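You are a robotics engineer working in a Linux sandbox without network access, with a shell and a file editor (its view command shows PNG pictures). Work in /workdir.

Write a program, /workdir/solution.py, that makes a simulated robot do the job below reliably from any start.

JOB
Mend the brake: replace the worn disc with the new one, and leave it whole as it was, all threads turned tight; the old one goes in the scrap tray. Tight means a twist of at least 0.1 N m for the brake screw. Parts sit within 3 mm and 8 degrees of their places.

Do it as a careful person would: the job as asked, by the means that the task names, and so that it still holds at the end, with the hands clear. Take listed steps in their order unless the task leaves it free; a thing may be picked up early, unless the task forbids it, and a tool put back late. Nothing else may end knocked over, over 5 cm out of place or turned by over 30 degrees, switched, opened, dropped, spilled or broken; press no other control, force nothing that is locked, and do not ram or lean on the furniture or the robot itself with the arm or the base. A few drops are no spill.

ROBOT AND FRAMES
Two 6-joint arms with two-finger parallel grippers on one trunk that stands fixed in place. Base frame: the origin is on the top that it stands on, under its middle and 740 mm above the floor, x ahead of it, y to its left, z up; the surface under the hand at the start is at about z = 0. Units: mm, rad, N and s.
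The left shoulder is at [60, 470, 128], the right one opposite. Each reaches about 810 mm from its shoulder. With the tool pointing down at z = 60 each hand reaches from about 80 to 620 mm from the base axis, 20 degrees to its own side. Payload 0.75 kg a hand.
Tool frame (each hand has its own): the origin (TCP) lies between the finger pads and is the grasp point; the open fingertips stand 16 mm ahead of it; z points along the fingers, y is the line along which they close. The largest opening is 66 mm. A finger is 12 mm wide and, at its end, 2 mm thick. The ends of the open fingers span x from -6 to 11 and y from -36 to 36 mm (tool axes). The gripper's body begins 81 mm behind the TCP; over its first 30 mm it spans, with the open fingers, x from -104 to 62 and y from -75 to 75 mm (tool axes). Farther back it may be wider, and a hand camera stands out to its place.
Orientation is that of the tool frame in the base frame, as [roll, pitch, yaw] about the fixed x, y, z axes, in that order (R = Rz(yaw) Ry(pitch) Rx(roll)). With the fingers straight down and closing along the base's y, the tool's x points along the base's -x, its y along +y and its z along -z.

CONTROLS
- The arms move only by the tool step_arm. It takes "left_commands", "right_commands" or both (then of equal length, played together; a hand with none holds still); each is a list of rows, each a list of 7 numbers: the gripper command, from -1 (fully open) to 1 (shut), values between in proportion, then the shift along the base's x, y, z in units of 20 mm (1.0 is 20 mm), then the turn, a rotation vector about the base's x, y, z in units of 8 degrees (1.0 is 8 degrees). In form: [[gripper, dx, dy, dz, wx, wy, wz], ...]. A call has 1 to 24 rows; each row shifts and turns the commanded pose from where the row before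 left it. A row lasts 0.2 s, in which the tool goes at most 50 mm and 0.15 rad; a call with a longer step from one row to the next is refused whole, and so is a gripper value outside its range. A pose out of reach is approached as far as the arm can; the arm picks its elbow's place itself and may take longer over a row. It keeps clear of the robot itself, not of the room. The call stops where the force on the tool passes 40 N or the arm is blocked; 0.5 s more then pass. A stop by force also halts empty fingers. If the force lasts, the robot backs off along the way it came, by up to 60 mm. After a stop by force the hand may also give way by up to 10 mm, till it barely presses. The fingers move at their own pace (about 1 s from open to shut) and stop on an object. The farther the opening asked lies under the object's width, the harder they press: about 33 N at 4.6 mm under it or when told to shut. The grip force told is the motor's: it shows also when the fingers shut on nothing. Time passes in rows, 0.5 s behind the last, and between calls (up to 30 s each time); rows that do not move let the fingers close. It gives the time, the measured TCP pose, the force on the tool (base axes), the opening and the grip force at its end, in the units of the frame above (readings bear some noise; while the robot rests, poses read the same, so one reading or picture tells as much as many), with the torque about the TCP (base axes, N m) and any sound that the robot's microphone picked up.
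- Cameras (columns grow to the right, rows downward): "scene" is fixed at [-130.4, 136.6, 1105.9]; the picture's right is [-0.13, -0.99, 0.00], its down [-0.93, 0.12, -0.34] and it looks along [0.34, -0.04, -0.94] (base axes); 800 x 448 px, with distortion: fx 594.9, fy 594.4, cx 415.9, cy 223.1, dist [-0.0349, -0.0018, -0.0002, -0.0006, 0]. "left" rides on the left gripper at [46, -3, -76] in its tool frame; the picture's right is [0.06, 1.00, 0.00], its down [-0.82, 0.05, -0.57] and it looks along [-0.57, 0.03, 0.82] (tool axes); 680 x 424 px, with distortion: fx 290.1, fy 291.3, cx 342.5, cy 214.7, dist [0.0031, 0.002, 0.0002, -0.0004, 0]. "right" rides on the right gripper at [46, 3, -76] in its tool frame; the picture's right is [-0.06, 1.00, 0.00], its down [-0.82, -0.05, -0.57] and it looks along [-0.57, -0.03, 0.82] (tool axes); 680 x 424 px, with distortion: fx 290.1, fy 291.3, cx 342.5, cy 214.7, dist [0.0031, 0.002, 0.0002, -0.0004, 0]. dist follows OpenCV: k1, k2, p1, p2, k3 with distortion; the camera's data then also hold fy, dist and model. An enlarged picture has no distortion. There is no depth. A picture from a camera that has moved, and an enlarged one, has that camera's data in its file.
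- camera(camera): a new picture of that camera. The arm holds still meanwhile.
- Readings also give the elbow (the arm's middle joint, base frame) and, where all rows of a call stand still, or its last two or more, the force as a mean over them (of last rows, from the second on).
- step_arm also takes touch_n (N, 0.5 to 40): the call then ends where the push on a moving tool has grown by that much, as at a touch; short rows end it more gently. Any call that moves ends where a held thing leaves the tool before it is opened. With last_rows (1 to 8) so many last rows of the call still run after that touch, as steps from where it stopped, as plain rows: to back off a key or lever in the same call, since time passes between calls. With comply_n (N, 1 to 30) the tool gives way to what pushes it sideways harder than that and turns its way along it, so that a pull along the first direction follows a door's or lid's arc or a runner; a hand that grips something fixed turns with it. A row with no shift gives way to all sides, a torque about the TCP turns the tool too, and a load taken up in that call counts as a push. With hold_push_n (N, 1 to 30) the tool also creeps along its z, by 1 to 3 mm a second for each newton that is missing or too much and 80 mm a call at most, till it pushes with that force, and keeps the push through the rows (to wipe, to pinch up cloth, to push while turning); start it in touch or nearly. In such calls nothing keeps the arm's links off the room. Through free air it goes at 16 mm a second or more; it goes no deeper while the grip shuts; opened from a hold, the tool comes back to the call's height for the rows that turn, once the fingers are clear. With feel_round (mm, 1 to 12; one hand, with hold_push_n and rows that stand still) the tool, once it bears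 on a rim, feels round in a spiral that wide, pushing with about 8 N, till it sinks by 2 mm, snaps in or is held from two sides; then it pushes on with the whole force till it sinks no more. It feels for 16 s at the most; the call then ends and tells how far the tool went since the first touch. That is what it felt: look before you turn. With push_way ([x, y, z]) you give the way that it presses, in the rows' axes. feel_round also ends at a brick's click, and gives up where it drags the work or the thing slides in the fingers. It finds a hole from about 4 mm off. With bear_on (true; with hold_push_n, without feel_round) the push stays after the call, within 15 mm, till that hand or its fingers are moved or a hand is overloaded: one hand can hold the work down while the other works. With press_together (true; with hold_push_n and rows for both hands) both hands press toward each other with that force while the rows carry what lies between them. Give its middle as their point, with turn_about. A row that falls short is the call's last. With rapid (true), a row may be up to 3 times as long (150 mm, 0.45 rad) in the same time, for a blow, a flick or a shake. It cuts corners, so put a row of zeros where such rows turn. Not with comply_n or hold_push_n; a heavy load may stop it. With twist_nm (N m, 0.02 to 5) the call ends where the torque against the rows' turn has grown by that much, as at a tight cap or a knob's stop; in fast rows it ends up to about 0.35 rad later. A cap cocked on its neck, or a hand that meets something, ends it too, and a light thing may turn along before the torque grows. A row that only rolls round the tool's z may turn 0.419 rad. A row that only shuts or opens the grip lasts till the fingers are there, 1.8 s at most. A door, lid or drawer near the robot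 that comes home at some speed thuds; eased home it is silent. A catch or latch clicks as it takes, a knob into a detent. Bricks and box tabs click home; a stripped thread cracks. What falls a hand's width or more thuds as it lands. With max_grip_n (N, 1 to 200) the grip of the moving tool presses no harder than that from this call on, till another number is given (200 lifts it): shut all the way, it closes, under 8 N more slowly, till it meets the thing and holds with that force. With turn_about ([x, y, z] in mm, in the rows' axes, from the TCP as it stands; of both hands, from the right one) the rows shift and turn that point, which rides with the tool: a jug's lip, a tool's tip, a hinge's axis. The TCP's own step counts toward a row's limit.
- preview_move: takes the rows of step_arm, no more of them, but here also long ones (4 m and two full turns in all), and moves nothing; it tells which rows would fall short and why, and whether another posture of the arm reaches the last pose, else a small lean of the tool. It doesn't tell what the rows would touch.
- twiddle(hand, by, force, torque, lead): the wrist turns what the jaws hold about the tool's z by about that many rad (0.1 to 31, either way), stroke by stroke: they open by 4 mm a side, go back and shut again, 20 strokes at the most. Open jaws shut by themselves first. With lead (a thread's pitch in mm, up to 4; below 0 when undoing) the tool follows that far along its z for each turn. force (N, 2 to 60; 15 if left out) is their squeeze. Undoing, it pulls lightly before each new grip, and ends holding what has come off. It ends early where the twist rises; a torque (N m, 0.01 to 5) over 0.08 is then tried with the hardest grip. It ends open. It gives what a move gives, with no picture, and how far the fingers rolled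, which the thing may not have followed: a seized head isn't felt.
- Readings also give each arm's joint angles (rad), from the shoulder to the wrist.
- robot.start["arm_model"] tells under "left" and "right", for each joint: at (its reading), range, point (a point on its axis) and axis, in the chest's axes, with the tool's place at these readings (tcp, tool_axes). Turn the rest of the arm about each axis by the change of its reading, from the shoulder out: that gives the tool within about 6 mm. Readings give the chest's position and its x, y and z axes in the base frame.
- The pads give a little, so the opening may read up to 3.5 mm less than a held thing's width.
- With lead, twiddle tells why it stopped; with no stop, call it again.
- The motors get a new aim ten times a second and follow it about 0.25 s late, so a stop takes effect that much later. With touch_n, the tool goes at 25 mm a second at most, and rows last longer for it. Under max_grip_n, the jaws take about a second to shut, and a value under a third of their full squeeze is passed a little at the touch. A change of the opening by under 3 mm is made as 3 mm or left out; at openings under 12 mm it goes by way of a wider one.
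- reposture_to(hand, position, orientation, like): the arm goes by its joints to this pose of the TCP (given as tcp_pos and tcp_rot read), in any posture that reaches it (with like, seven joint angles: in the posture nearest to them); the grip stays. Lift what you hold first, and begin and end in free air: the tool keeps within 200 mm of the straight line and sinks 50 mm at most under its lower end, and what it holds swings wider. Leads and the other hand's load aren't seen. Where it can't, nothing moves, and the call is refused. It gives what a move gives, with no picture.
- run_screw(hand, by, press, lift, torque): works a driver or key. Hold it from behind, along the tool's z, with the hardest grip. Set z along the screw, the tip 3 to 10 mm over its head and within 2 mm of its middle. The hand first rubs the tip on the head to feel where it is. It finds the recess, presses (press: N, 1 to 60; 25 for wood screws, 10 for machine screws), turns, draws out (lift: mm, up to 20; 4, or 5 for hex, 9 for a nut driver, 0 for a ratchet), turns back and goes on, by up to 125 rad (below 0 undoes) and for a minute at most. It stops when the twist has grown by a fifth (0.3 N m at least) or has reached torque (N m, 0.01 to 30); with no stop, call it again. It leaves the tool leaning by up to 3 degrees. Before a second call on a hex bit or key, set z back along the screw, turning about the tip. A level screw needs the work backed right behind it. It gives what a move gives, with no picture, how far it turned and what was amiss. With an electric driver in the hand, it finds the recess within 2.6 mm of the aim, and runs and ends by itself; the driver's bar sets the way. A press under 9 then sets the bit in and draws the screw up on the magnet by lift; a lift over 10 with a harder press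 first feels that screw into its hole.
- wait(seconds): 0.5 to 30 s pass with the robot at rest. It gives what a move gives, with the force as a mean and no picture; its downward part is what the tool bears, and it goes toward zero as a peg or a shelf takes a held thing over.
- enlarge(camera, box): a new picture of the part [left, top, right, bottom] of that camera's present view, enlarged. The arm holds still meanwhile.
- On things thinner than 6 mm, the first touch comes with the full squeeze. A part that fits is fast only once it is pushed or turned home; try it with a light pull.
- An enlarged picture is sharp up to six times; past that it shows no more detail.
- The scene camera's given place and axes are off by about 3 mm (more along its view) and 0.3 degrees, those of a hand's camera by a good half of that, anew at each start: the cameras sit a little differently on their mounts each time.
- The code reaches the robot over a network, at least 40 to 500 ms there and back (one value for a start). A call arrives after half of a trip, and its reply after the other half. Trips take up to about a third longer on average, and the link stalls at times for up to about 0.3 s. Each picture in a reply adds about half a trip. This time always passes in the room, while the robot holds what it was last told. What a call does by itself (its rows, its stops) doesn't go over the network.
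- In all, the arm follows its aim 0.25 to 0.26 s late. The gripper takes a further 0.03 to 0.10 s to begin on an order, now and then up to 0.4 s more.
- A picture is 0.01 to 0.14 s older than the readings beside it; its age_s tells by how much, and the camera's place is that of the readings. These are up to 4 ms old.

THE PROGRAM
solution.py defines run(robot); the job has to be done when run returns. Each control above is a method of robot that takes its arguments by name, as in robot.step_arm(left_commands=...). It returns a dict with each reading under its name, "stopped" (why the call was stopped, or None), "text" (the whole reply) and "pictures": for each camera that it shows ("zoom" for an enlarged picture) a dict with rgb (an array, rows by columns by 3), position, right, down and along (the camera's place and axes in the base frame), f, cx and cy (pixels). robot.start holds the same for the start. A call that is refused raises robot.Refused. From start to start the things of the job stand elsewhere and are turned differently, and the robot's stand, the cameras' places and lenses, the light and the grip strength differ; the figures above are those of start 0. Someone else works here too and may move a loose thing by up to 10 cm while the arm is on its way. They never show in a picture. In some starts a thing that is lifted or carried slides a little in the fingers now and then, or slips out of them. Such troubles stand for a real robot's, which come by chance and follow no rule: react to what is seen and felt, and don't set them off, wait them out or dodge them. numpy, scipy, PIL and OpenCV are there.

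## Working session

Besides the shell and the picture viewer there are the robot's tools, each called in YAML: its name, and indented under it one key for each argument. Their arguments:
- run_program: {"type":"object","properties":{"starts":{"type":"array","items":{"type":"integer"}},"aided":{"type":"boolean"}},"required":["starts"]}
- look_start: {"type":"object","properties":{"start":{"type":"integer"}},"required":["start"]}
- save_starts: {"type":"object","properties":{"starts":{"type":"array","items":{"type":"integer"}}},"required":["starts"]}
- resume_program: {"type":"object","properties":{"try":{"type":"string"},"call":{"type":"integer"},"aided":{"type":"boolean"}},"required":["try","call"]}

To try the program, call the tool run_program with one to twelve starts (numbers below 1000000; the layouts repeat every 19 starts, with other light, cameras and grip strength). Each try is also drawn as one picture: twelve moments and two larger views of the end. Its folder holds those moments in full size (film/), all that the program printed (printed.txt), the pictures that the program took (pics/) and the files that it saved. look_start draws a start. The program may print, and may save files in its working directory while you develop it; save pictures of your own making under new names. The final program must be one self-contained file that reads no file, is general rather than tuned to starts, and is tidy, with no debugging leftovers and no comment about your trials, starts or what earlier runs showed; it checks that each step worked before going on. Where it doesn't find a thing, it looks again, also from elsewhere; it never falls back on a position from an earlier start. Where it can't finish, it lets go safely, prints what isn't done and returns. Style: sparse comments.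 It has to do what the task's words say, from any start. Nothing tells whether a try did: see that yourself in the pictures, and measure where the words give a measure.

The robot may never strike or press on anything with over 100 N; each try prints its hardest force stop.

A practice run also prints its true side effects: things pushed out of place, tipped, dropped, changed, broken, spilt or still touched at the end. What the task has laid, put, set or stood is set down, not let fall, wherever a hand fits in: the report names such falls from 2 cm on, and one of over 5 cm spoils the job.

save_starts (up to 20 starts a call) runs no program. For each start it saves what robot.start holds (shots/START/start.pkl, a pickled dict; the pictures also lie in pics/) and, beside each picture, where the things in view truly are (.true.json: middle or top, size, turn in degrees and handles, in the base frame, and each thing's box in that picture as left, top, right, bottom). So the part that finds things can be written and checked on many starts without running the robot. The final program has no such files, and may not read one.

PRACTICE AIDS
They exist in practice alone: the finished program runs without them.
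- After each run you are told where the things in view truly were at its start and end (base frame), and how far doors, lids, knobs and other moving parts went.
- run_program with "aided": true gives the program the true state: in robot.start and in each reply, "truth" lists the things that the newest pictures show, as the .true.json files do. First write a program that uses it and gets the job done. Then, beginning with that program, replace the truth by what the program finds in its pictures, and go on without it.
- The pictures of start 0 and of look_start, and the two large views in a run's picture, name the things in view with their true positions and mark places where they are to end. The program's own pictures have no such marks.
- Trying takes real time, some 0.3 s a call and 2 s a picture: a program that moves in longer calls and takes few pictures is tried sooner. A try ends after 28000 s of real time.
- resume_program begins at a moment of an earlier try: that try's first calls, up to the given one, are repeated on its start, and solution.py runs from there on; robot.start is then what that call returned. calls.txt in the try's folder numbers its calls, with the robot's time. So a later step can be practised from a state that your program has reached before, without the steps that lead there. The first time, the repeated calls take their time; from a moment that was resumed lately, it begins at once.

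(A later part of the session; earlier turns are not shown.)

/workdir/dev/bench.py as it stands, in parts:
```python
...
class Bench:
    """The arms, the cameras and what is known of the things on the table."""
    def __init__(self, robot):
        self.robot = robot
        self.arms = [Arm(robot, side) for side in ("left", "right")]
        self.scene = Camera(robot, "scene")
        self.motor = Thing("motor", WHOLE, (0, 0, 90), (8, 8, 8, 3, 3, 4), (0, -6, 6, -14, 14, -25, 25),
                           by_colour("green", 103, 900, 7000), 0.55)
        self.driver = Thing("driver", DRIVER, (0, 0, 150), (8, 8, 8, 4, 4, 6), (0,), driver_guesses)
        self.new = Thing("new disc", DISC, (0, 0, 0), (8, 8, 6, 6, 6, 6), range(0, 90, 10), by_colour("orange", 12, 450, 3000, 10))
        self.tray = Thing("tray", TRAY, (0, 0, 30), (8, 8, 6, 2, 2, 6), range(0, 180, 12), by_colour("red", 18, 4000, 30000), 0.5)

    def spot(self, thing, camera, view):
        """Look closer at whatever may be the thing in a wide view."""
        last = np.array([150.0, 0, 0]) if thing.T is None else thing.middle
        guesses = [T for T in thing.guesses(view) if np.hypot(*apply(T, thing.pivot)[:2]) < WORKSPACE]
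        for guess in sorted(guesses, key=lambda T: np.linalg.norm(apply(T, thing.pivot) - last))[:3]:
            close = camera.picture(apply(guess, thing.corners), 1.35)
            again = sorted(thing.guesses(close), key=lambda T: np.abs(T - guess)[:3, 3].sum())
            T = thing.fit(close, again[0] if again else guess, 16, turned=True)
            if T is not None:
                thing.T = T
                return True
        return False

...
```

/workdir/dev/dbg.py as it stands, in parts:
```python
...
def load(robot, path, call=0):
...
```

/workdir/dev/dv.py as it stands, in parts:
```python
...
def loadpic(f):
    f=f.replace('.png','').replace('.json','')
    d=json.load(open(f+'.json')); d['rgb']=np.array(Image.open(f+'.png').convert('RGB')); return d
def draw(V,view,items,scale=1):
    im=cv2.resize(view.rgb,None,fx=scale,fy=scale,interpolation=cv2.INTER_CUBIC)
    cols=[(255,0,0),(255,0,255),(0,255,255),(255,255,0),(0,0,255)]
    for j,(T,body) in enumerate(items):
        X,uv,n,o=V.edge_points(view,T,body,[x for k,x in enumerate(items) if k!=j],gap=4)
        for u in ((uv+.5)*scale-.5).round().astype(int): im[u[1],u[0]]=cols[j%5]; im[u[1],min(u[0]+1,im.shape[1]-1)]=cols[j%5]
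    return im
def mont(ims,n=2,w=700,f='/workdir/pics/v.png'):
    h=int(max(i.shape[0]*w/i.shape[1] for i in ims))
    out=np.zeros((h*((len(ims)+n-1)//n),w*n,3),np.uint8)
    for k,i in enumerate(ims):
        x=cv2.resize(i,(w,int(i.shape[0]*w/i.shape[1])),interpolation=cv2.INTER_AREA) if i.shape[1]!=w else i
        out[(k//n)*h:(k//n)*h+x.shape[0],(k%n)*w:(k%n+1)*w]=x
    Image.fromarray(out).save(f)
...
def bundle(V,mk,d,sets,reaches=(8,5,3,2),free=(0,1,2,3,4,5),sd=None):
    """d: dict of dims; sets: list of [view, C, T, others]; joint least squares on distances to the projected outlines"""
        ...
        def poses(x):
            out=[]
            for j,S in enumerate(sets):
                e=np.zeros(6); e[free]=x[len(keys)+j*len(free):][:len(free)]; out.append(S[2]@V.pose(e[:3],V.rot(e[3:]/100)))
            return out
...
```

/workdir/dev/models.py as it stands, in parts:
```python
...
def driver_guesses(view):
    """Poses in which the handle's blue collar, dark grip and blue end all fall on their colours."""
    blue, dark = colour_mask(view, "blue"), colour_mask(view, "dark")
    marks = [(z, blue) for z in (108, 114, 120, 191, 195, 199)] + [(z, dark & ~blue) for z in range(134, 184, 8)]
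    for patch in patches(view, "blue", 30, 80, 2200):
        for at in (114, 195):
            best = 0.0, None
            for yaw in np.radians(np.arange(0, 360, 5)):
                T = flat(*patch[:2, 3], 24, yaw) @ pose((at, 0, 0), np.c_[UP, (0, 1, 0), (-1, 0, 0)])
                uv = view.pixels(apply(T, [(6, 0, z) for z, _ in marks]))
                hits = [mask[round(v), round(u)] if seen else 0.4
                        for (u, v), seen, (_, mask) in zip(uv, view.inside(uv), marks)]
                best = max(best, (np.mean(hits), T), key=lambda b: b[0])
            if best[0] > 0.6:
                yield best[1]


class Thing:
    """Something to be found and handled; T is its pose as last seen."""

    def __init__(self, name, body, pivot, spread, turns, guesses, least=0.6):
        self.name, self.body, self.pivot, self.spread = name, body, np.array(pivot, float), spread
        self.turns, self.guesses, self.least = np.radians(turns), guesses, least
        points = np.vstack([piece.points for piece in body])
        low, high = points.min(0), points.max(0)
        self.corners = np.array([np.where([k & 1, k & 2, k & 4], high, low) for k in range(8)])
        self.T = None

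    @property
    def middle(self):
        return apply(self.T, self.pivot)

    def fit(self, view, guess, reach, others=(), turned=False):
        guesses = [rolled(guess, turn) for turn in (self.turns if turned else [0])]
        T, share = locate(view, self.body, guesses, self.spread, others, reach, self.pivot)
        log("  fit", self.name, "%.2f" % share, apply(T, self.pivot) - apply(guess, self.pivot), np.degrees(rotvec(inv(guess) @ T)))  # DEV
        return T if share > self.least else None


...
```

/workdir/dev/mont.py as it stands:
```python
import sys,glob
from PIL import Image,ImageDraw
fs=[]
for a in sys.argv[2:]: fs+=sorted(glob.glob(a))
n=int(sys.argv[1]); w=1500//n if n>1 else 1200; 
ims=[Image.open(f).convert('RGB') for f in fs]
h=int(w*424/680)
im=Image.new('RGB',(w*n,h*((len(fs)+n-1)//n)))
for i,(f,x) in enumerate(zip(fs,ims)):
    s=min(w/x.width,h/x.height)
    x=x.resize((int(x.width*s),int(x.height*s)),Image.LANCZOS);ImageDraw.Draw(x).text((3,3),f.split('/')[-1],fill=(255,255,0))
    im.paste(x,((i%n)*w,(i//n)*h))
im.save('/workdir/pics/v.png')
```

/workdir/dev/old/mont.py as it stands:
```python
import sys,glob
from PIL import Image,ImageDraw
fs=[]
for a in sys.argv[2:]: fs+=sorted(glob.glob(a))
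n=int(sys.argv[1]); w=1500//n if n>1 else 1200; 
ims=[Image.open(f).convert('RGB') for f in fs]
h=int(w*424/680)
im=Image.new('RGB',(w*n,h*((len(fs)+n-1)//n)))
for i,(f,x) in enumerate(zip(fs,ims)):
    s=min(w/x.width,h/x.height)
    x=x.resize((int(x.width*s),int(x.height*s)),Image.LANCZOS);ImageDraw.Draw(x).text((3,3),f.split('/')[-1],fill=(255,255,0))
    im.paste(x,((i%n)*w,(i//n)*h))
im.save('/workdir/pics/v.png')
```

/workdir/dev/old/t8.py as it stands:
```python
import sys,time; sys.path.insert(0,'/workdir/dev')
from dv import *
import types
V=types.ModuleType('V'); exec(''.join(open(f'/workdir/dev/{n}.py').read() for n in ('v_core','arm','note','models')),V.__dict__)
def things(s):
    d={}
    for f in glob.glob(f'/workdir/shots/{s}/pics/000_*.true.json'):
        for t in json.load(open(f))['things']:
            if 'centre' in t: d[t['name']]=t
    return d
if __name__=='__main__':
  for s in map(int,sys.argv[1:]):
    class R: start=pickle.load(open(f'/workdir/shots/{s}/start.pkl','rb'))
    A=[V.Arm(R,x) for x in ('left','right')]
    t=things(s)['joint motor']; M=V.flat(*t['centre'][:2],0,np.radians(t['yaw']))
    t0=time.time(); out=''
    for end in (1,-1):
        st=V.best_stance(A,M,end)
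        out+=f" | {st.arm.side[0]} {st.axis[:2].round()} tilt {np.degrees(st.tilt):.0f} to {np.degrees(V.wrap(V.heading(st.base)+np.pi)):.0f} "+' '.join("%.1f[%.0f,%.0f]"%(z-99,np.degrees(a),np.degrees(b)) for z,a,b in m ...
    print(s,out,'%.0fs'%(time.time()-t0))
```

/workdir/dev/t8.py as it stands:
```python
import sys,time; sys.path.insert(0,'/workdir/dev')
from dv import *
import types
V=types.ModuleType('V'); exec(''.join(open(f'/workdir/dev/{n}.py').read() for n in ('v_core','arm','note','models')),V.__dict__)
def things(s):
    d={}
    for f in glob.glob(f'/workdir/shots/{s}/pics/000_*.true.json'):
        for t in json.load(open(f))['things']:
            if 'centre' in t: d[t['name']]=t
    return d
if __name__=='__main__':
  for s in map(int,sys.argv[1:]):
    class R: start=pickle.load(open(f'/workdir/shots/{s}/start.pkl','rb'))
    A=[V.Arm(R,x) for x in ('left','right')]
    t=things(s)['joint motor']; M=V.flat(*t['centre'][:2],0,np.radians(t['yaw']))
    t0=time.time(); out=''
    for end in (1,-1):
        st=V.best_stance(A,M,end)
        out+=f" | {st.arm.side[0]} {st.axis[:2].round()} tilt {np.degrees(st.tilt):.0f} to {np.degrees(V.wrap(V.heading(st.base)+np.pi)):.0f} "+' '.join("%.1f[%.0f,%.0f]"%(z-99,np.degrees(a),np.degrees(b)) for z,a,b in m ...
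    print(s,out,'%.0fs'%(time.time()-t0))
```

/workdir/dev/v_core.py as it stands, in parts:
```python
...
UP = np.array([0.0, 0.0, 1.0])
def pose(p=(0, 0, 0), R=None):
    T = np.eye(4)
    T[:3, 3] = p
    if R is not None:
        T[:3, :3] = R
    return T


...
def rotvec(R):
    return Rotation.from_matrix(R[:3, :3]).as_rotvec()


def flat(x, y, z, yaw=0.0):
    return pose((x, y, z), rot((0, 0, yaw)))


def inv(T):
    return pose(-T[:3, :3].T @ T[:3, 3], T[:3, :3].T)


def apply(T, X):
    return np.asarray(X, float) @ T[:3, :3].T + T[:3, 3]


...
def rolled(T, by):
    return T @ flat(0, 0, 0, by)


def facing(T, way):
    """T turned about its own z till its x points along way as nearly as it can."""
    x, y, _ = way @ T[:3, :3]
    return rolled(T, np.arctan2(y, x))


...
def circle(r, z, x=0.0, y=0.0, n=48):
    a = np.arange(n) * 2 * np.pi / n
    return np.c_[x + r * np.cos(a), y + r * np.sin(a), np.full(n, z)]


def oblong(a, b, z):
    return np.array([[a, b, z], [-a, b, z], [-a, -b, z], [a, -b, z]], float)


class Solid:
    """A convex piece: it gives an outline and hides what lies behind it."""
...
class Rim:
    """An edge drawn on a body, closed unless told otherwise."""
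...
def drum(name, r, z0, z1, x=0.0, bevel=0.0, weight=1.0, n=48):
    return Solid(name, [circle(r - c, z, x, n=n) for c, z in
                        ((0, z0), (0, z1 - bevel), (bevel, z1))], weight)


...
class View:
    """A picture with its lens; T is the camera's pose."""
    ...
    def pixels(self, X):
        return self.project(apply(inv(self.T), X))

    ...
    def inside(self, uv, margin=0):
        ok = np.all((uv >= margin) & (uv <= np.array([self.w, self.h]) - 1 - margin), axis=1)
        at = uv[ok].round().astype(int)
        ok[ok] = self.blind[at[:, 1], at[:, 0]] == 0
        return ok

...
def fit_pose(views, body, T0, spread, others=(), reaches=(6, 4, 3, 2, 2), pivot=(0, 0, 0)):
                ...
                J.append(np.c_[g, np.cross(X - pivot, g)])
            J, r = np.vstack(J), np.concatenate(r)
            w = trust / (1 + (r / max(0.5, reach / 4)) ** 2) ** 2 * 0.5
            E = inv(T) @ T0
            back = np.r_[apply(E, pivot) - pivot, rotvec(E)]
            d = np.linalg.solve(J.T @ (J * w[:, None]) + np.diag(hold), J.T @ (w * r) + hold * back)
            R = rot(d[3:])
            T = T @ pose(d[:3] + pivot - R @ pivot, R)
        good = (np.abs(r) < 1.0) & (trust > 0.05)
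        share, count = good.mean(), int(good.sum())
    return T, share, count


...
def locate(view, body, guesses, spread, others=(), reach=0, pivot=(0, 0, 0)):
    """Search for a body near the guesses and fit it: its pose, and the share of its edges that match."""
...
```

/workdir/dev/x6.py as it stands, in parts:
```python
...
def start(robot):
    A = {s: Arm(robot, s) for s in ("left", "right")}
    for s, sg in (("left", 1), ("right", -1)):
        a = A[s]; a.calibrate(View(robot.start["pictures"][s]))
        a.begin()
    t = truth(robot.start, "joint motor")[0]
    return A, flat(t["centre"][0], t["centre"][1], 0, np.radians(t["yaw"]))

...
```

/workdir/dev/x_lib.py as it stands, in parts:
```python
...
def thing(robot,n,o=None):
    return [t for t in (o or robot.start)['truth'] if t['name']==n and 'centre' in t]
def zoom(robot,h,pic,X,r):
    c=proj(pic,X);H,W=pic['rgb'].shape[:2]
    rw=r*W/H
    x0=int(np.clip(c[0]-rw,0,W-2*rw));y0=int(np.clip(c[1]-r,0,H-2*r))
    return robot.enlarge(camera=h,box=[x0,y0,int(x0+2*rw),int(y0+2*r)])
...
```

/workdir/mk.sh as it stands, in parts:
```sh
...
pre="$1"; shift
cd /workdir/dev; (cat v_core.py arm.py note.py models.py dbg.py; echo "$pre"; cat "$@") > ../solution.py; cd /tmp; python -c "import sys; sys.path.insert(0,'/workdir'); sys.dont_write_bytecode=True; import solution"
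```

run_program:
  starts: [9,18,10]
  aided: true

```text
start 9: the program crashed; ended at 192 s after 89 calls; force stops 0; side effects: none; picture: runs/044_start9/film.png
truly, at the start (base frame, mm): joint motor middle [171.0, -14.0, 52.0], turned -129.0 degrees; new disc middle [82.0, 196.0, 13.0], turned 149.0 degrees; pressure plate middle [171.0, -14.0, 88.0], turned -129.0 degrees; green magnet housing middle [171.0, -14.0, 102.0], turned -129.0 degrees; brake screw middle [192.0, 13.0, 96.0], turned -129.0 degrees; brake screw middle [149.0, -40.0, 96.0], turned -129.0 degrees; worn disc middle [171.0, -14.0, 80.0], turned -129.0 degrees; scrap tray top [132.0, -247.0, 4.0], turned -94.0 degrees; brake leaflet middle [446.0, -2.0, 133.0], turned -82.0 degrees; scrap tray middle [132.0, -247.0, 15.0], turned -94.0 degrees; cross screwdriver middle [224.0, 246.0, 24.0], turned -85.0 degrees; repair board middle [145.0, 239.0, 9.0], turned -85.0 degrees
truly, at the end (base frame, mm): joint motor middle [171.0, -14.0, 52.0], turned -129.0 degrees; new disc middle [82.0, 196.0, 13.0], turned 149.0 degrees; pressure plate middle [171.0, -14.0, 88.0], turned -129.0 degrees; green magnet housing middle [171.0, -14.0, 102.0], turned -129.0 degrees; brake screw middle [192.0, 13.0, 96.0], turned -129.0 degrees; brake screw middle [149.0, -40.0, 96.0], turned -129.0 degrees; worn disc middle [171.0, -14.0, 80.0], turned -129.0 degrees; scrap tray top [132.0, -247.0, 4.0], turned -94.0 degrees; cross screwdriver middle [224.0, 246.0, 24.0], turned -85.0 degrees; repair board middle [145.0, 239.0, 9.0], turned -85.0 degrees; brake leaflet middle [446.0, -2.0, 133.0], turned -82.0 degrees; scrap tray middle [132.0, -247.0, 15.0], turned -94.0 degrees
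saved surveyed at 86 t 185.4
Traceback (most recent call last):
  File "solution.py", line 1121, in run
    arm = job.fetch_driver()
  File "solution.py", line 990, in fetch_driver
    giver = self.pick_driver()
  File "solution.py", line 977, in pick_driver
    D = self.grip_driver(arm, D, H)
  File "solution.py", line 958, in grip_driver
    D = facing(self.see_driver(arm, D, reach, 0, others), up)
               ~~~~~~~~~~~~~~~^^^^^^^^^^^^^^^^^^^^^^^^^^
  File "solution.py", line 951, in see_driver
    raise Failed("the driver is not where it should be")
<run_path>.Failed: the driver is not where it should be

start 18: the program crashed; ended at 153 s after 88 calls; force stops 0; side effects: none; picture: runs/044_start18/film.png
truly, at the start (base frame, mm): joint motor middle [112.0, 29.0, 52.0], turned -92.0 degrees; new disc middle [265.0, 15.0, 4.0], turned -145.0 degrees; pressure plate middle [112.0, 29.0, 88.0], turned -92.0 degrees; green magnet housing middle [112.0, 29.0, 102.0], turned -92.0 degrees; brake screw middle [113.0, 63.0, 96.0], turned -92.0 degrees; brake screw middle [111.0, -5.0, 96.0], turned -92.0 degrees; worn disc middle [112.0, 29.0, 80.0], turned -92.0 degrees; scrap tray top [120.0, -241.0, 4.0], turned -92.0 degrees; brake leaflet middle [450.0, -12.0, 133.0], turned -101.0 degrees; cross screwdriver middle [213.0, 262.0, 24.0], turned -81.0 degrees; scrap tray middle [120.0, -241.0, 15.0], turned -92.0 degrees; repair board middle [134.0, 250.0, 9.0], turned -81.0 degrees
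truly, at the end (base frame, mm): joint motor middle [112.0, 29.0, 52.0], turned -92.0 degrees; new disc middle [265.0, 15.0, 4.0], turned -145.0 degrees; pressure plate middle [112.0, 29.0, 88.0], turned -92.0 degrees; green magnet housing middle [112.0, 29.0, 102.0], turned -92.0 degrees; brake screw middle [113.0, 63.0, 96.0], turned -92.0 degrees; brake screw middle [111.0, -5.0, 96.0], turned -92.0 degrees; worn disc middle [112.0, 29.0, 80.0], turned -92.0 degrees; scrap tray top [120.0, -241.0, 4.0], turned -92.0 degrees; cross screwdriver middle [213.0, 262.0, 24.0], turned -81.0 degrees; scrap tray middle [120.0, -241.0, 15.0], turned -92.0 degrees; repair board middle [134.0, 250.0, 9.0], turned -81.0 degrees
Traceback (most recent call last):
  File "solution.py", line 1118, in run
    job.survey()
    ~~~~~~~~~~^^
  File "solution.py", line 920, in survey
    self.find(self.driver, self.new, self.tray)
    ~~~~~~~~~^^^^^^^^^^^^^^^^^^^^^^^^^^^^^^^^^^
  File "solution.py", line 886, in find
    raise Failed("not found: " + ", ".join(thing.name for thing in things))
<run_path>.Failed: not found: driver

start 10: the program crashed; ended at 48 s after 29 calls; force stops 0; side effects: none; picture: runs/044_start10/film.png
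truly, at the start (base frame, mm): joint motor middle [130.0, 51.0, 52.0], turned 68.0 degrees; new disc middle [60.0, -206.0, 13.0], turned 176.0 degrees; pressure plate middle [130.0, 51.0, 88.0], turned 68.0 degrees; green magnet housing middle [130.0, 51.0, 102.0], turned 68.0 degrees; brake screw middle [117.0, 19.0, 96.0], turned 68.0 degrees; brake screw middle [143.0, 82.0, 96.0], turned 68.0 degrees; scrap tray top [88.0, 235.0, 4.0], turned 85.0 degrees; yellow hose plug middle [176.0, -692.0, 16.0], turned 180.0 degrees; blue hose plug middle [135.0, -692.0, 16.0], turned 180.0 degrees; green hose plug middle [94.0, -692.0, 16.0], turned 180.0 degrees; scrap tray middle [88.0, 235.0, 15.0], turned 85.0 degrees
truly, at the end (base frame, mm): joint motor middle [130.0, 51.0, 52.0], turned 68.0 degrees; new disc middle [60.0, -206.0, 13.0], turned 176.0 degrees; pressure plate middle [130.0, 51.0, 88.0], turned 68.0 degrees; green magnet housing middle [130.0, 51.0, 102.0], turned 68.0 degrees; brake screw middle [117.0, 19.0, 96.0], turned 68.0 degrees; brake screw middle [143.0, 82.0, 96.0], turned 68.0 degrees; scrap tray top [88.0, 235.0, 4.0], turned 85.0 degrees; blue hose plug middle [135.0, -692.0, 16.0], turned 180.0 degrees; scrap tray middle [88.0, 235.0, 15.0], turned 85.0 degrees; green hose plug middle [94.0, -692.0, 16.0], turned 180.0 degrees
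saved surveyed at 29 t 47.9
Traceback (most recent call last):
  File "solution.py", line 1121, in run
    arm = job.fetch_driver()
  File "solution.py", line 990, in fetch_driver
    giver = self.pick_driver()
  File "solution.py", line 973, in pick_driver
    raise Failed("the driver is out of reach")
<run_path>.Failed: the driver is out of reach
```

```bash
cd /workdir; for s in 9 18 10; do echo == $s; cut -c1-120 runs/044_start$s/log.txt | head -50; done
```

```text
== 9
  fit motor 0.44 [ 4.04 -2.82  2.17] [ -0.06   0.52 -14.33]
  fit motor 0.26 [-4.81  8.56  3.97] [ 0.14 -0.28 14.6 ]
  fit motor 0.32 [-6.36  3.48 10.96] [-0.78 -0.88 25.97]
  fit motor 0.78 [-3.72 -2.62 -1.15] [ 1.45 -1.09  3.4 ]
  sight 0.81 [-1.4   1.27  1.19] [-1.23 -0.15  0.18] 69.8
  sight 0.86 [ 0.15  1.22 -1.38] [-0.72  0.16  0.06] 69.8
  sight 0.53 [-7.64 18.78  9.73] [ 0.09  1.22 -5.64] 82.8
  sight 0.68 [-5.84 17.48  5.83] [ 1.21  1.87 -5.72] 87.8
  sight 0.63 [-0.05 -0.92 -0.67] [ 0.19 -0.07 -0.  ] 87.8
  fit driver 0.50 [8.89 1.81 2.06] [ 0.11  0.15 -1.54]
  fit driver 0.63 [-7.18  3.53 10.06] [ 0.13  0.76 -1.04]
  fit new disc 0.73 [ 4.02 -1.32  0.63] [ 0.4  -0.11 80.85]
  fit tray 0.48 [ 7.46 12.42 -0.38] [ -0.64   1.02 140.61]
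  fit tray 0.47 [  9.47   4.3  -17.86] [0.26 1.88 0.84]
  fit tray 0.27 [-13.83   9.28  -0.24] [ 0.11  0.29 11.14]
  fit tray 0.42 [-13.66  10.3   -0.92] [-1.08  0.22 10.31]
  fit tray 0.57 [ 5.14  0.78 -5.53] [-0.1   0.06 -0.8 ]
motor [175.46  -4.46  90.  ] 51.74843381220714 0.0
driver [199.95 300.69  34.06] -143.644349201627 89.23658789458499
new disc [ 86.49 194.62  10.63] 58.40249725671123 0.37902653776633893
tray [ 143.74 -225.67   24.47] 87.1451061141342 0.11230086913435576
  driver 0.45 42 [-104.82   21.14   82.08   45.03   14.66   81.05] roll 0 w 65.9 191.5
== 18
  fit motor 0.82 [ 1.6  -2.94  3.52] [-1.15  0.34 -7.51]
  sight 0.77 [ 0.61 16.25  7.28] [ 0.85 -0.19  0.25] 10.6
  sight 0.75 [-0.38  0.12  0.13] [-0.03 -0.09 -0.06] 10.6
  sight 0.64 [-5.85  9.79  6.66] [-0.41  0.3   0.36] 23.3
  sight 0.55 [-1.53  0.66 -0.68] [-0.15 -0.78  0.  ] 23.3
  sight 0.92 [ 3.76  0.44 -1.53] [ 0.43  2.59 -0.01] 28.6
  sight 0.89 [ 0.01 -0.21  0.03] [ 0.03  0.03 -0.01] 28.6
  fit new disc 0.72 [ 6.44 -7.48 -6.2 ] [ 0.02  1.25 -0.95]
  fit tray 0.33 [-6.31  6.44  3.12] [ 0.26 -0.35 -0.13]
  fit driver 0.36 [10.25 -3.41  2.16] [-0.23  0.58 -0.08]
  fit driver 0.39 [ 6.02  3.14 -1.54] [ 0.77 -0.88  0.55]
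  fit driver 0.27 [3.67 1.56 9.66] [ 0.6  -1.83 -0.29]
  fit tray 0.77 [ 2.93 -0.05 -0.39] [ 0.87  0.15 -0.11]
  fit driver 0.29 [ 12.63 -11.53 -15.3 ] [ 0.06  0.77 -0.31]
  fit driver 0.24 [ 3.06  3.72 -2.24] [-1.15 -0.01 -0.29]
  fit driver 0.29 [ 0.06  1.08 -0.3 ] [-0.02  0.03  0.89]
  fit driver 0.34 [-4.64 -1.62  1.29] [ 0.16 -0.23 -0.67]
  fit driver 0.45 [-0.79  0.09 -1.32] [0.03 0.25 0.09]
  fit driver 0.55 [-0.96 -0.47 -2.24] [ 0.48  0.82 -0.4 ]
  fit driver 0.55 [-3.58  6.57  6.  ] [-0.68  1.08 -0.17]
  fit driver 0.39 [-0.31 -3.23  7.82] [ 0.44  0.26 -1.17]
  fit driver 0.49 [-4.39 -9.94 -7.93] [0.3  0.59 0.01]
  fit driver 0.56 [ 0.93  1.35 -3.83] [0.18 2.02 1.44]
  fit driver 0.32 [-2.19 -1.98 -8.42] [ 0.64  2.06 -0.22]
  fit driver 0.26 [-7.1  -4.69 -3.44] [ 0.26  0.5  -0.86]
== 10
  fit motor 0.78 [-2.9  -0.87 -2.41] [-0.4   1.22  1.22]
  sight 0.89 [-2.82 -7.61 -0.31] [-1.47 -2.66 -2.15] 8.6
  sight 0.86 [ 0.04  0.61 -0.42] [-0.23 -0.04  0.26] 8.6
  sight 0.86 [-4.77  4.79  7.48] [ 1.98  2.32 -2.65] 20.8
  sight 0.84 [-0.09  0.01 -0.26] [ 0.   -0.07 -0.01] 20.8
  fit driver 0.46 [-3.39  0.18  8.74] [-0.24 -0.87 -1.79]
  fit driver 0.64 [-0.32  0.58  1.96] [-0.57  1.15  2.05]
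  fit new disc 0.72 [-3.01 -2.79 -5.04] [ 0.49  0.42 41.33]
  fit tray 0.48 [-1.23 -1.23 -9.43] [ 0.    0.2  -0.19]
  fit tray 0.71 [-3.17  1.72 -8.11] [-0.24 -0.05  1.32]
motor [131.13  52.51  90.  ] 67.81018607495486 0.0
driver [ -44.92 -285.38   25.96] 160.49405903982537 88.86396384863984
new disc [  57.11 -205.73    4.96] 85.10618313639762 0.6325377411773815
tray [ 86.86 236.12  21.89] 84.72313398064205 0.2404370166969667
```

```bash
cd /workdir; ls runs/044_start9/pics/*.png | xargs -n1 basename | tr '\n' ' '; echo; ls runs/044_start18/pics/*.png | xargs -n1 basename | tr '\n' ' '; python dev/mont.py 4 $(ls runs/044_start9/pics/*.png | sed -n '4,7p') $(ls runs/044_start9/pics/*.png | tail -1)  $(ls runs/044_start18/pics/*.png | sed -n '16,22p')
```

```text
000_left.png 000_right.png 000_scene.png 003_scene.png 004_zoom.png 005_zoom.png 006_zoom.png 011_left.png 020_right.png 029_left.png 030_zoom.png 038_zoom.png 039_zoom.png 046_zoom.png 050_zoom.png 051_zoom.png 056_scene.png 057_zoom.png 058_zoom.png 059_zoom.png 060_zoom.png 065_left.png 074_right.png 075_zoom.png 084_left.png 085_zoom.png 094_right.png 095_zoom.png 102_left.png 103_zoom.png 109_left.png 
000_left.png 000_right.png 000_scene.png 003_scene.png 004_zoom.png 008_zoom.png 009_zoom.png 016_zoom.png 017_zoom.png 021_zoom.png 022_zoom.png 027_scene.png 028_zoom.png 029_zoom.png 034_left.png 035_zoom.png 036_zoom.png 038_zoom.png 047_right.png 048_zoom.png 057_left.png 058_zoom.png 059_zoom.png 068_right.png 069_zoom.png 070_zoom.png 078_left.png 079_zoom.png 080_zoom.png 081_zoom.png 087_right.png 088_zoom.png 089_zoom.png 096_left.png 097_zoom.png 098_zoom.png 099_zoom.png 105_right.png 
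```

View /workdir/pics/v.png

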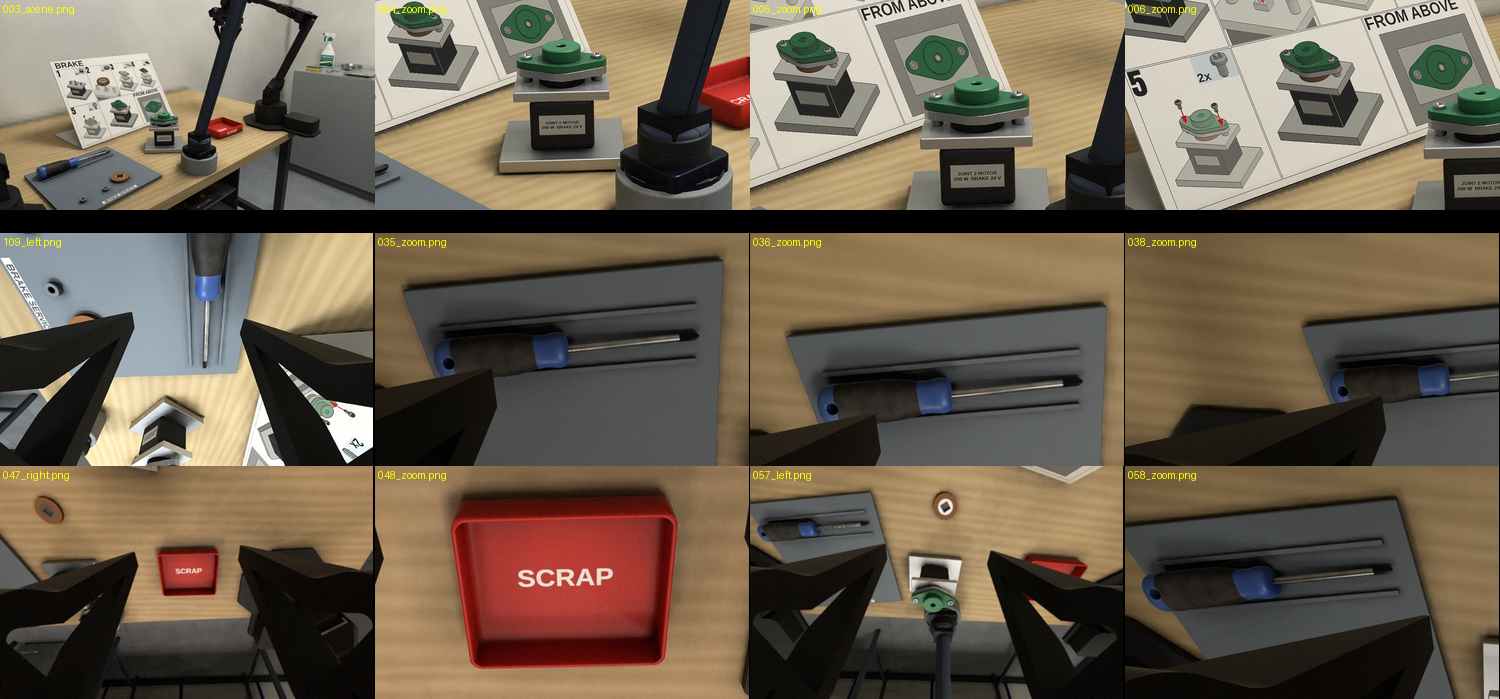

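```bash
cd /workdir/dev; python - <<'E'
s=open('t8.py').read()
s=s.replace("('v_core','arm','note','models')),V.__dict__)","('v_core','arm','note','models')),V.__dict__); V.log=lambda *a: None")
s=s[:s.index("if __name__")]
s+='''def vw(f):
    return V.View(loadpic(f if f.startswith('/') else '/workdir/runs/'+f))
def ov(v,items,scale=1): return draw(V,v,[(V.inv(v.T)@T,b) for T,b in items],scale)
'''
open('t8.py','w').write(s)
E
cat > t24.py <<'E'
from t8 import *
th=V.Thing("driver", V.DRIVER, (0, 0, 150), (8, 8, 8, 4, 4, 6), (0,), V.driver_guesses)
ims=[]
for f in ('044_start18/pics/035_zoom','044_start18/pics/058_zoom','044_start9/pics/109_left','044_start9/pics/057_zoom'):
    v=vw(f); G=list(th.guesses(v)); print(f,len(G))
    best=None
    for g in G:
        T,s=V.locate(v,th.body,[g],th.spread,(),16,th.pivot); print('  ',g[:3,3],'%.2f'%s,T[:3,3],V.apply(T,(0,0,150)),np.degrees(V.rotvec(V.inv(g)@T)))
        if best is None or s>best[0]: best=s,T
    ims.append(ov(v,[(best[1],th.body)],2))
mont(ims,2,760)
E
python t24.py
```

```text
044_start18/pics/035_zoom 4
   [226.15 153.23  24.  ] 0.40 [235.01 156.78  29.69] [220.83 306.11  29.43] [ 0.42 -0.1  -0.94]
   [199.22 461.06  24.  ] 0.34 [199.41 460.71  26.61] [212.33 311.27  25.3 ] [-0.06 -0.5   0.08]
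   [176.56 458.99  24.  ] 0.36 [170.02 449.56  36.75] [210.02 304.99  37.28] [ 0.47  0.2  -0.8 ]
   [223.06 154.62  24.  ] 0.42 [229.32 158.54  10.73] [215.46 307.89  10.36] [ 0.3  -0.14  0.32]
044_start18/pics/058_zoom 4
   [216.38 144.12  24.  ] 0.32 [218.81 124.99  32.78] [218.98 274.98  31.33] [-0.07 -0.55 -0.09]
   [266.85 446.48  24.  ] 0.25 [266.72 447.07  21.79] [229.33 301.82  24.08] [0.57 0.87 0.31]
   [173.79 456.11  24.  ] 0.41 [174.6  438.73  30.86] [212.61 293.64  32.98] [-0.32  0.81  0.5 ]
   [237.15 153.96  24.  ] 0.58 [232.78 150.92  16.58] [208.9  298.95  20.62] [-0.81  1.55  1.48]
044_start9/pics/109_left 2
   [195.93 156.81  24.  ] 0.30 [212.09 160.17  23.05] [251.82 304.81  22.8 ] [-0.36 -0.09  0.04]
   [292.13 450.16  24.  ] 0.18 [291.15 450.81  22.58] [240.97 309.46  23.74] [0.46 0.44 0.33]
044_start9/pics/057_zoom 4
   [207.07 147.18  24.  ] 0.64 [199.98 151.03  32.3 ] [199.14 301.01  34.49] [ 0.32  0.84 -0.28]
   [207.07 456.18  24.  ] 0.41 [187.33 446.96  32.15] [189.71 296.99  33.7 ] [ 0.9  0.6 -0.6]
   [190.79 450.86  24.  ] 0.37 [186.41 458.23  26.89] [213.58 310.72  24.72] [ 0.43 -0.83  0.24]
   [193.59 144.34  24.  ] 0.50 [202.79 146.12  25.66] [215.56 295.57  26.06] [ 0.11  0.15 -1.54]
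```

View /workdir/pics/v.png

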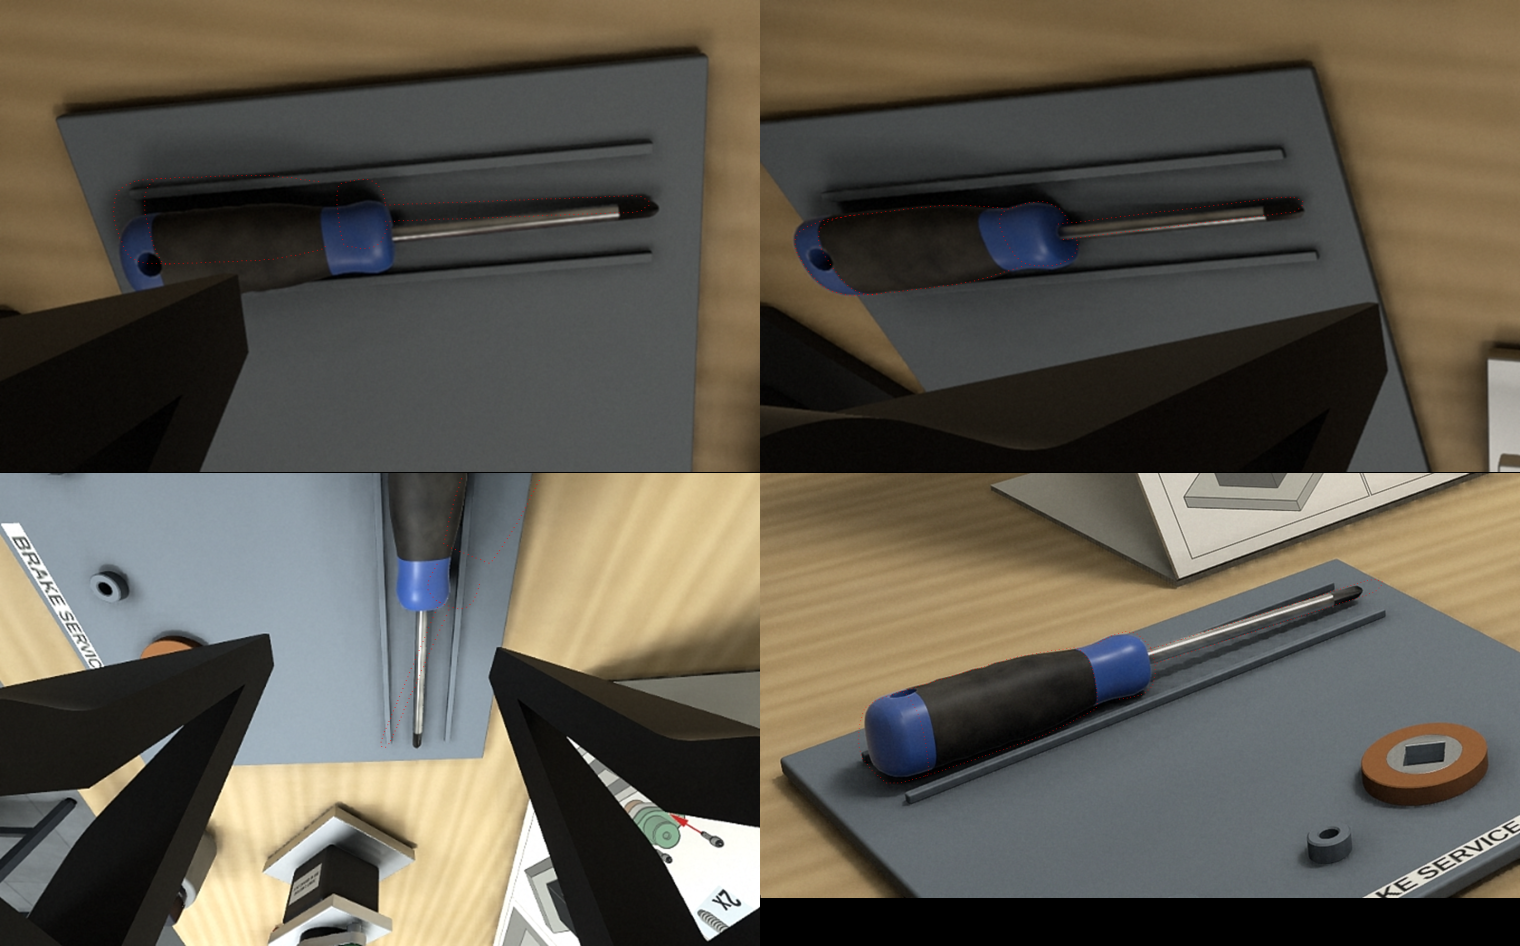

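```bash
cd /workdir/dev; python - <<'E'
s=open('v_core.py').read()
s=s.replace('''def facing(T, way):''','''def spun(T, point, by):
    """T turned about the vertical through a point of its own."""
    at = pose(apply(T, point))
    return at @ flat(0, 0, 0, by) @ inv(at) @ T


def facing(T, way):''')
s=s.replace('''        good = (np.abs(r) < 1.0) & (trust > 0.05)
''','''        near = np.concatenate([np.maximum(1.0, 0.3 * view.f[0] / apply(inv(view.T) @ T, X)[:, 2]) for view, X, *_ in rows])
        good = (np.abs(r) < near) & (trust > 0.05)
''')
open('v_core.py','w').write(s)
s=open('models.py').read()
i=s.index('            best = 0.0, None'); j=s.index('class Thing')
s=s[:i]+'''            poses = [flat(*patch[:2, 3], 24, yaw) @ pose((at, 0, 0), np.c_[UP, (0, 1, 0), (-1, 0, 0)])
                     for yaw in np.radians(np.arange(0, 360, 3))]
            uv = view.pixels(np.vstack([apply(T, [(6, 0, z) for z, _ in marks]) for T in poses]))
            hits = [mask[round(v), round(u)] if seen else 0.4
                    for (u, v), seen, (_, mask) in zip(uv, view.inside(uv), marks * len(poses))]
            score = np.reshape(hits, (len(poses), -1)).mean(1)
            best = np.argmax(sum(np.roll(score, k) for k in range(-4, 5)))
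            if score[best] > 0.6:
                yield poses[best]


'''+s[j:]
s=s.replace('''    def fit(self, view, guess, reach, others=(), turned=False):
        guesses = [rolled(guess, turn) for turn in (self.turns if turned else [0])]
''','''    def fit(self, view, guess, reach, others=(), turns=(0,)):
        guesses = [spun(guess, self.pivot, turn) for turn in np.radians(turns)]
''').replace("self.turns, self.guesses, self.least = np.radians(turns), guesses, least","self.turns, self.guesses, self.least = turns, guesses, least")
open('models.py','w').write(s)
s=open('bench.py').read()
s=s.replace("(0, -6, 6, -14, 14, -25, 25)","range(0, 180, 7)").replace("(8, 8, 8, 4, 4, 6), (0,), driver","(8, 8, 8, 4, 4, 6), (0, -3, 3, -6, 6, -10, 10), driver").replace("turned=True","turns=thing.turns").replace("range(0, 180, 12)","range(0, 180, 7)")
open('bench.py','w').write(s)
s=open('t8.py').read().replace("'note','models')","'note','models','bench','screws')")
open('t8.py','w').write(s)
E
cat > t24.py <<'E'
from t8 import *
class R: start=pickle.load(open('/workdir/shots/9/start.pkl','rb'))
B=V.Bench(R)
ims=[]
for th,fs in ((B.driver,['044_start18/pics/%03d_zoom'%k for k in (35,38,58,69,79,88,97)]+['044_start9/pics/109_left','044_start9/pics/057_zoom']),(B.motor,['044_start9/pics/004_zoom']),(B.tray,['044_start9/pics/%03d_zoom'%k for k in (60,75,85,95)]+['044_start18/pics/029_zoom'])):
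  for f in fs:
    v=vw(f); t0=time.time(); G=list(th.guesses(v)); line=f[-22:]+' %.1fs'%(time.time()-t0)
    best=None
    for g in G:
        T,s=V.locate(v,th.body,[V.spun(g,th.pivot,a) for a in np.radians(th.turns)],th.spread,(),16,th.pivot); line+=' %.2f'%s
        if best is None or s>best[0]: best=s,T
    if best: print(line,V.apply(best[1],th.pivot),'%.1fs'%(time.time()-t0)); ims.append(ov(v,[(best[1],th.body)],1))
    else: print(line)
mont(ims,4,380)
E
python t24.py
```

```text
_start18/pics/035_zoom 0.1s 0.42 0.36 0.40 0.60 [208.83 302.53  23.22] 0.6s
_start18/pics/038_zoom 0.0s 0.57 0.27 0.18 0.55 [208.45 303.1   21.87] 0.5s
_start18/pics/058_zoom 0.0s 0.47 0.47 0.50 0.60 [213.52 287.2   32.16] 0.6s
_start18/pics/069_zoom 0.0s 0.37 0.58 [224.2  312.86  21.78] 0.3s
_start18/pics/079_zoom 0.0s 0.60 0.66 0.53 0.57 [205.14 301.63  15.96] 0.5s
_start18/pics/088_zoom 0.0s 0.69 0.65 [217.47 259.07  25.81] 0.2s
_start18/pics/097_zoom 0.0s 0.32 0.72 0.72 0.34 [206.4  300.82  17.13] 0.5s
4_start9/pics/109_left 0.0s 0.71 0.55 [221.57 301.54  17.54] 0.2s
4_start9/pics/057_zoom 0.1s 0.51 0.44 0.41 0.50 [209.51 297.51  29.03] 0.6s
4_start9/pics/004_zoom 0.0s 0.38 0.32 0.86 [170.02 -13.29  90.29] 1.5s
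4_start9/pics/060_zoom 0.0s 0.52 [ 131.88 -242.57   27.81] 0.4s
4_start9/pics/075_zoom 0.0s 0.49 [ 145.72 -282.83   29.31] 0.5s
4_start9/pics/085_zoom 0.0s 0.26 [ 161.38 -229.31   32.53] 0.5s
4_start9/pics/095_zoom 0.0s 0.22 [ 175.38 -283.86   33.07] 0.4s
_start18/pics/029_zoom 0.0s 0.65 [ 120.48 -234.52   26.45] 0.4s
```

View /workdir/pics/v.png

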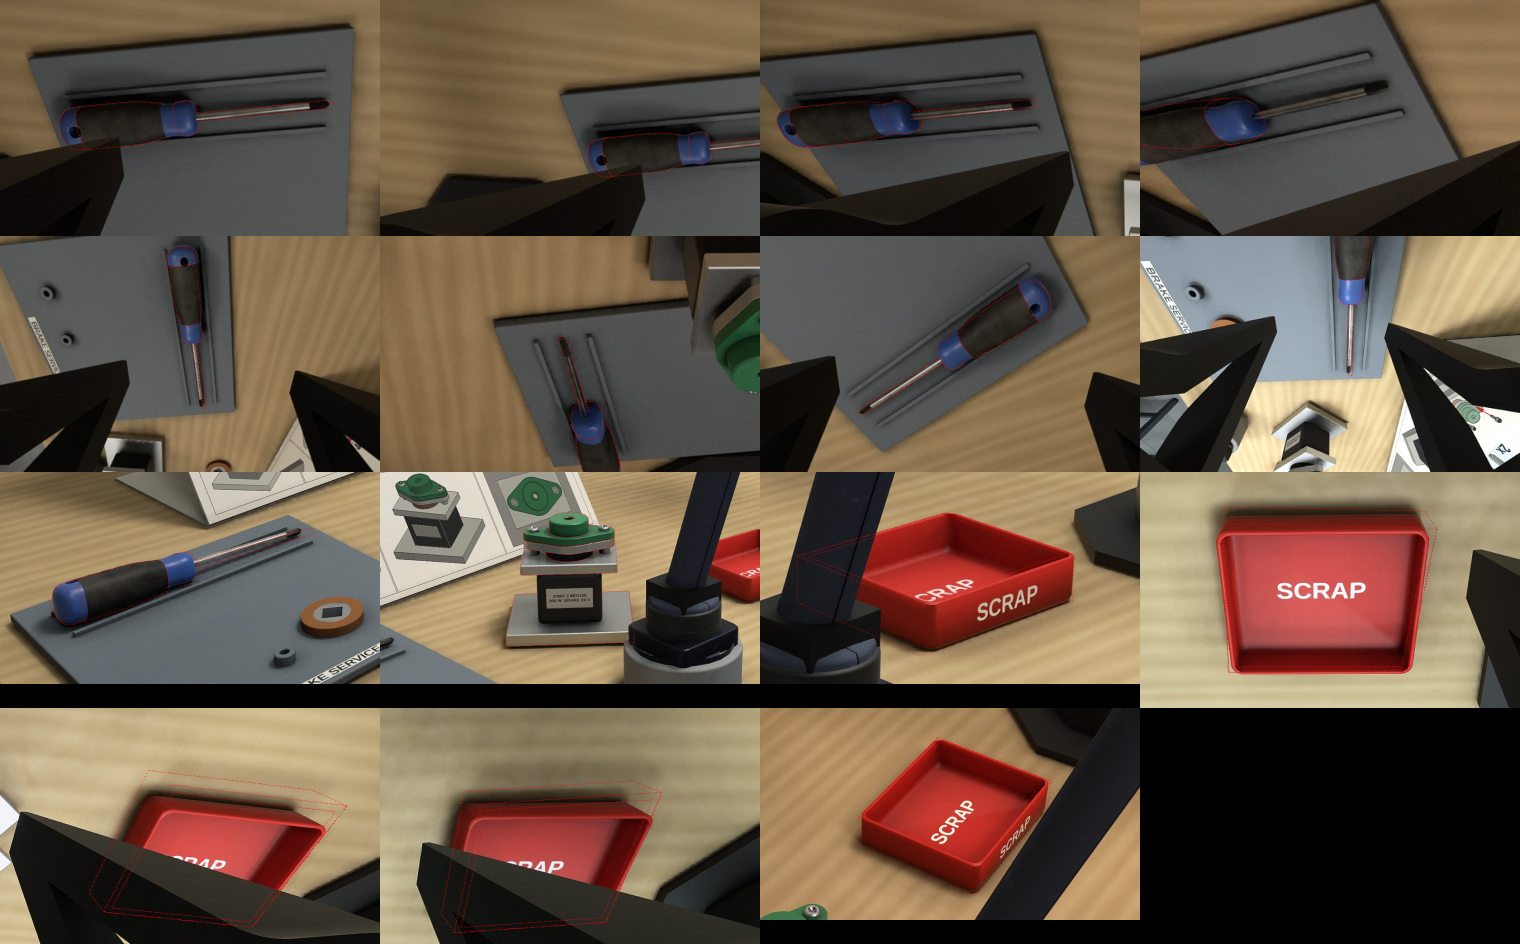

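```bash
cd /workdir/dev; cat > t25.py <<'E'
from t8 import *
class R: start=pickle.load(open('/workdir/shots/9/start.pkl','rb'))
B=V.Bench(R)
def rr(a,b,r,z): return np.vstack([V.circle(r,z,x,y,n=16)[k*4:k*4+5] if k<3 else V.circle(r,z,x,y,n=16)[[12,13,14,15,0]] for k,(x,y) in enumerate(((a-r,b-r),(r-a,b-r),(r-a,r-b),(a-r,r-b)))])
def mk(d): return [V.Solid('tray',[rr(65-d['t'],d['b']-d['t'],d['r'],0),rr(65,d['b'],d['r'],d['h'])]),V.Rim('brim',rr(65,d['b'],d['r'],d['h']+.05)),V.Rim('in',rr(65-d['w'],d['b']-d['w'],d['r']-2,d['h']+.05))]
d=dict(b=55,t=0.1,r=7,h=30,w=3.5); sets=[]
for f in ['044_start9/pics/075_zoom','044_start18/pics/029_zoom','044_start18/pics/048_zoom']+sorted(glob.glob('/workdir/runs/044_start10/pics/*zoom.png'))[-2:]:
    v=vw(f); G=list(B.tray.guesses(v))
    if not G: continue
    T,s=V.locate(v,mk(d),[V.spun(G[0],(0,0,30),a) for a in np.radians(B.tray.turns)],(8,8,8,2,2,6),(),16,(0,0,30)); print(f[-20:],s); sets.append([v,v.T,T,[]])
bundle(V,mk,d,sets,(8,5,3))
ims=[ov(S[0],[(S[2],mk(d))]) for S in sets[:4]]
def mk2(d): return [V.drum('disc',23,-4,4,bevel=d['bv']),V.Rim('core',V.circle(d['c'],4.05)),V.Rim('hole',V.oblong(d['h'],d['h'],4.05))]
d=dict(bv=.3,c=13,h=7.3); sets=[]
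for f in ['044_start9/pics/059_zoom','044_start18/pics/028_zoom']+sorted(glob.glob('/workdir/runs/044_start10/pics/*zoom.png'))[-3:-2]:
    v=vw(f); G=list(B.new.guesses(v))
    T,s=V.locate(v,mk2(d),[V.spun(G[0],(0,0,0),a) for a in np.radians(B.new.turns)],B.new.spread,(),16); print(f[-20:],s); sets.append([v,v.T,T,[]])
bundle(V,mk2,d,sets,(5,3,2))
ims+=[ov(S[0],[(S[2],mk2(d))]) for S in sets]
mont(ims,4,380)
E
python t25.py
```

```text
start9/pics/075_zoom 0.5
tart18/pics/029_zoom 0.6827309236947792
tart18/pics/048_zoom 0.4573643410852713
10/pics/025_zoom.png 0.4693069306930693
10/pics/031_zoom.png 0.4692028985507246
b=54.72±0.03 t=-0.25±0.05 r=7.89±0.08 h=26.29±0.09 w=2.24±0.02 share 0.86
start9/pics/059_zoom 0.7
tart18/pics/028_zoom 0.7073170731707317
10/pics/024_zoom.png 0.7185185185185186
bv=-0.15±0.04 c=14.09±0.03 h=7.39±0.03 share 0.99
```

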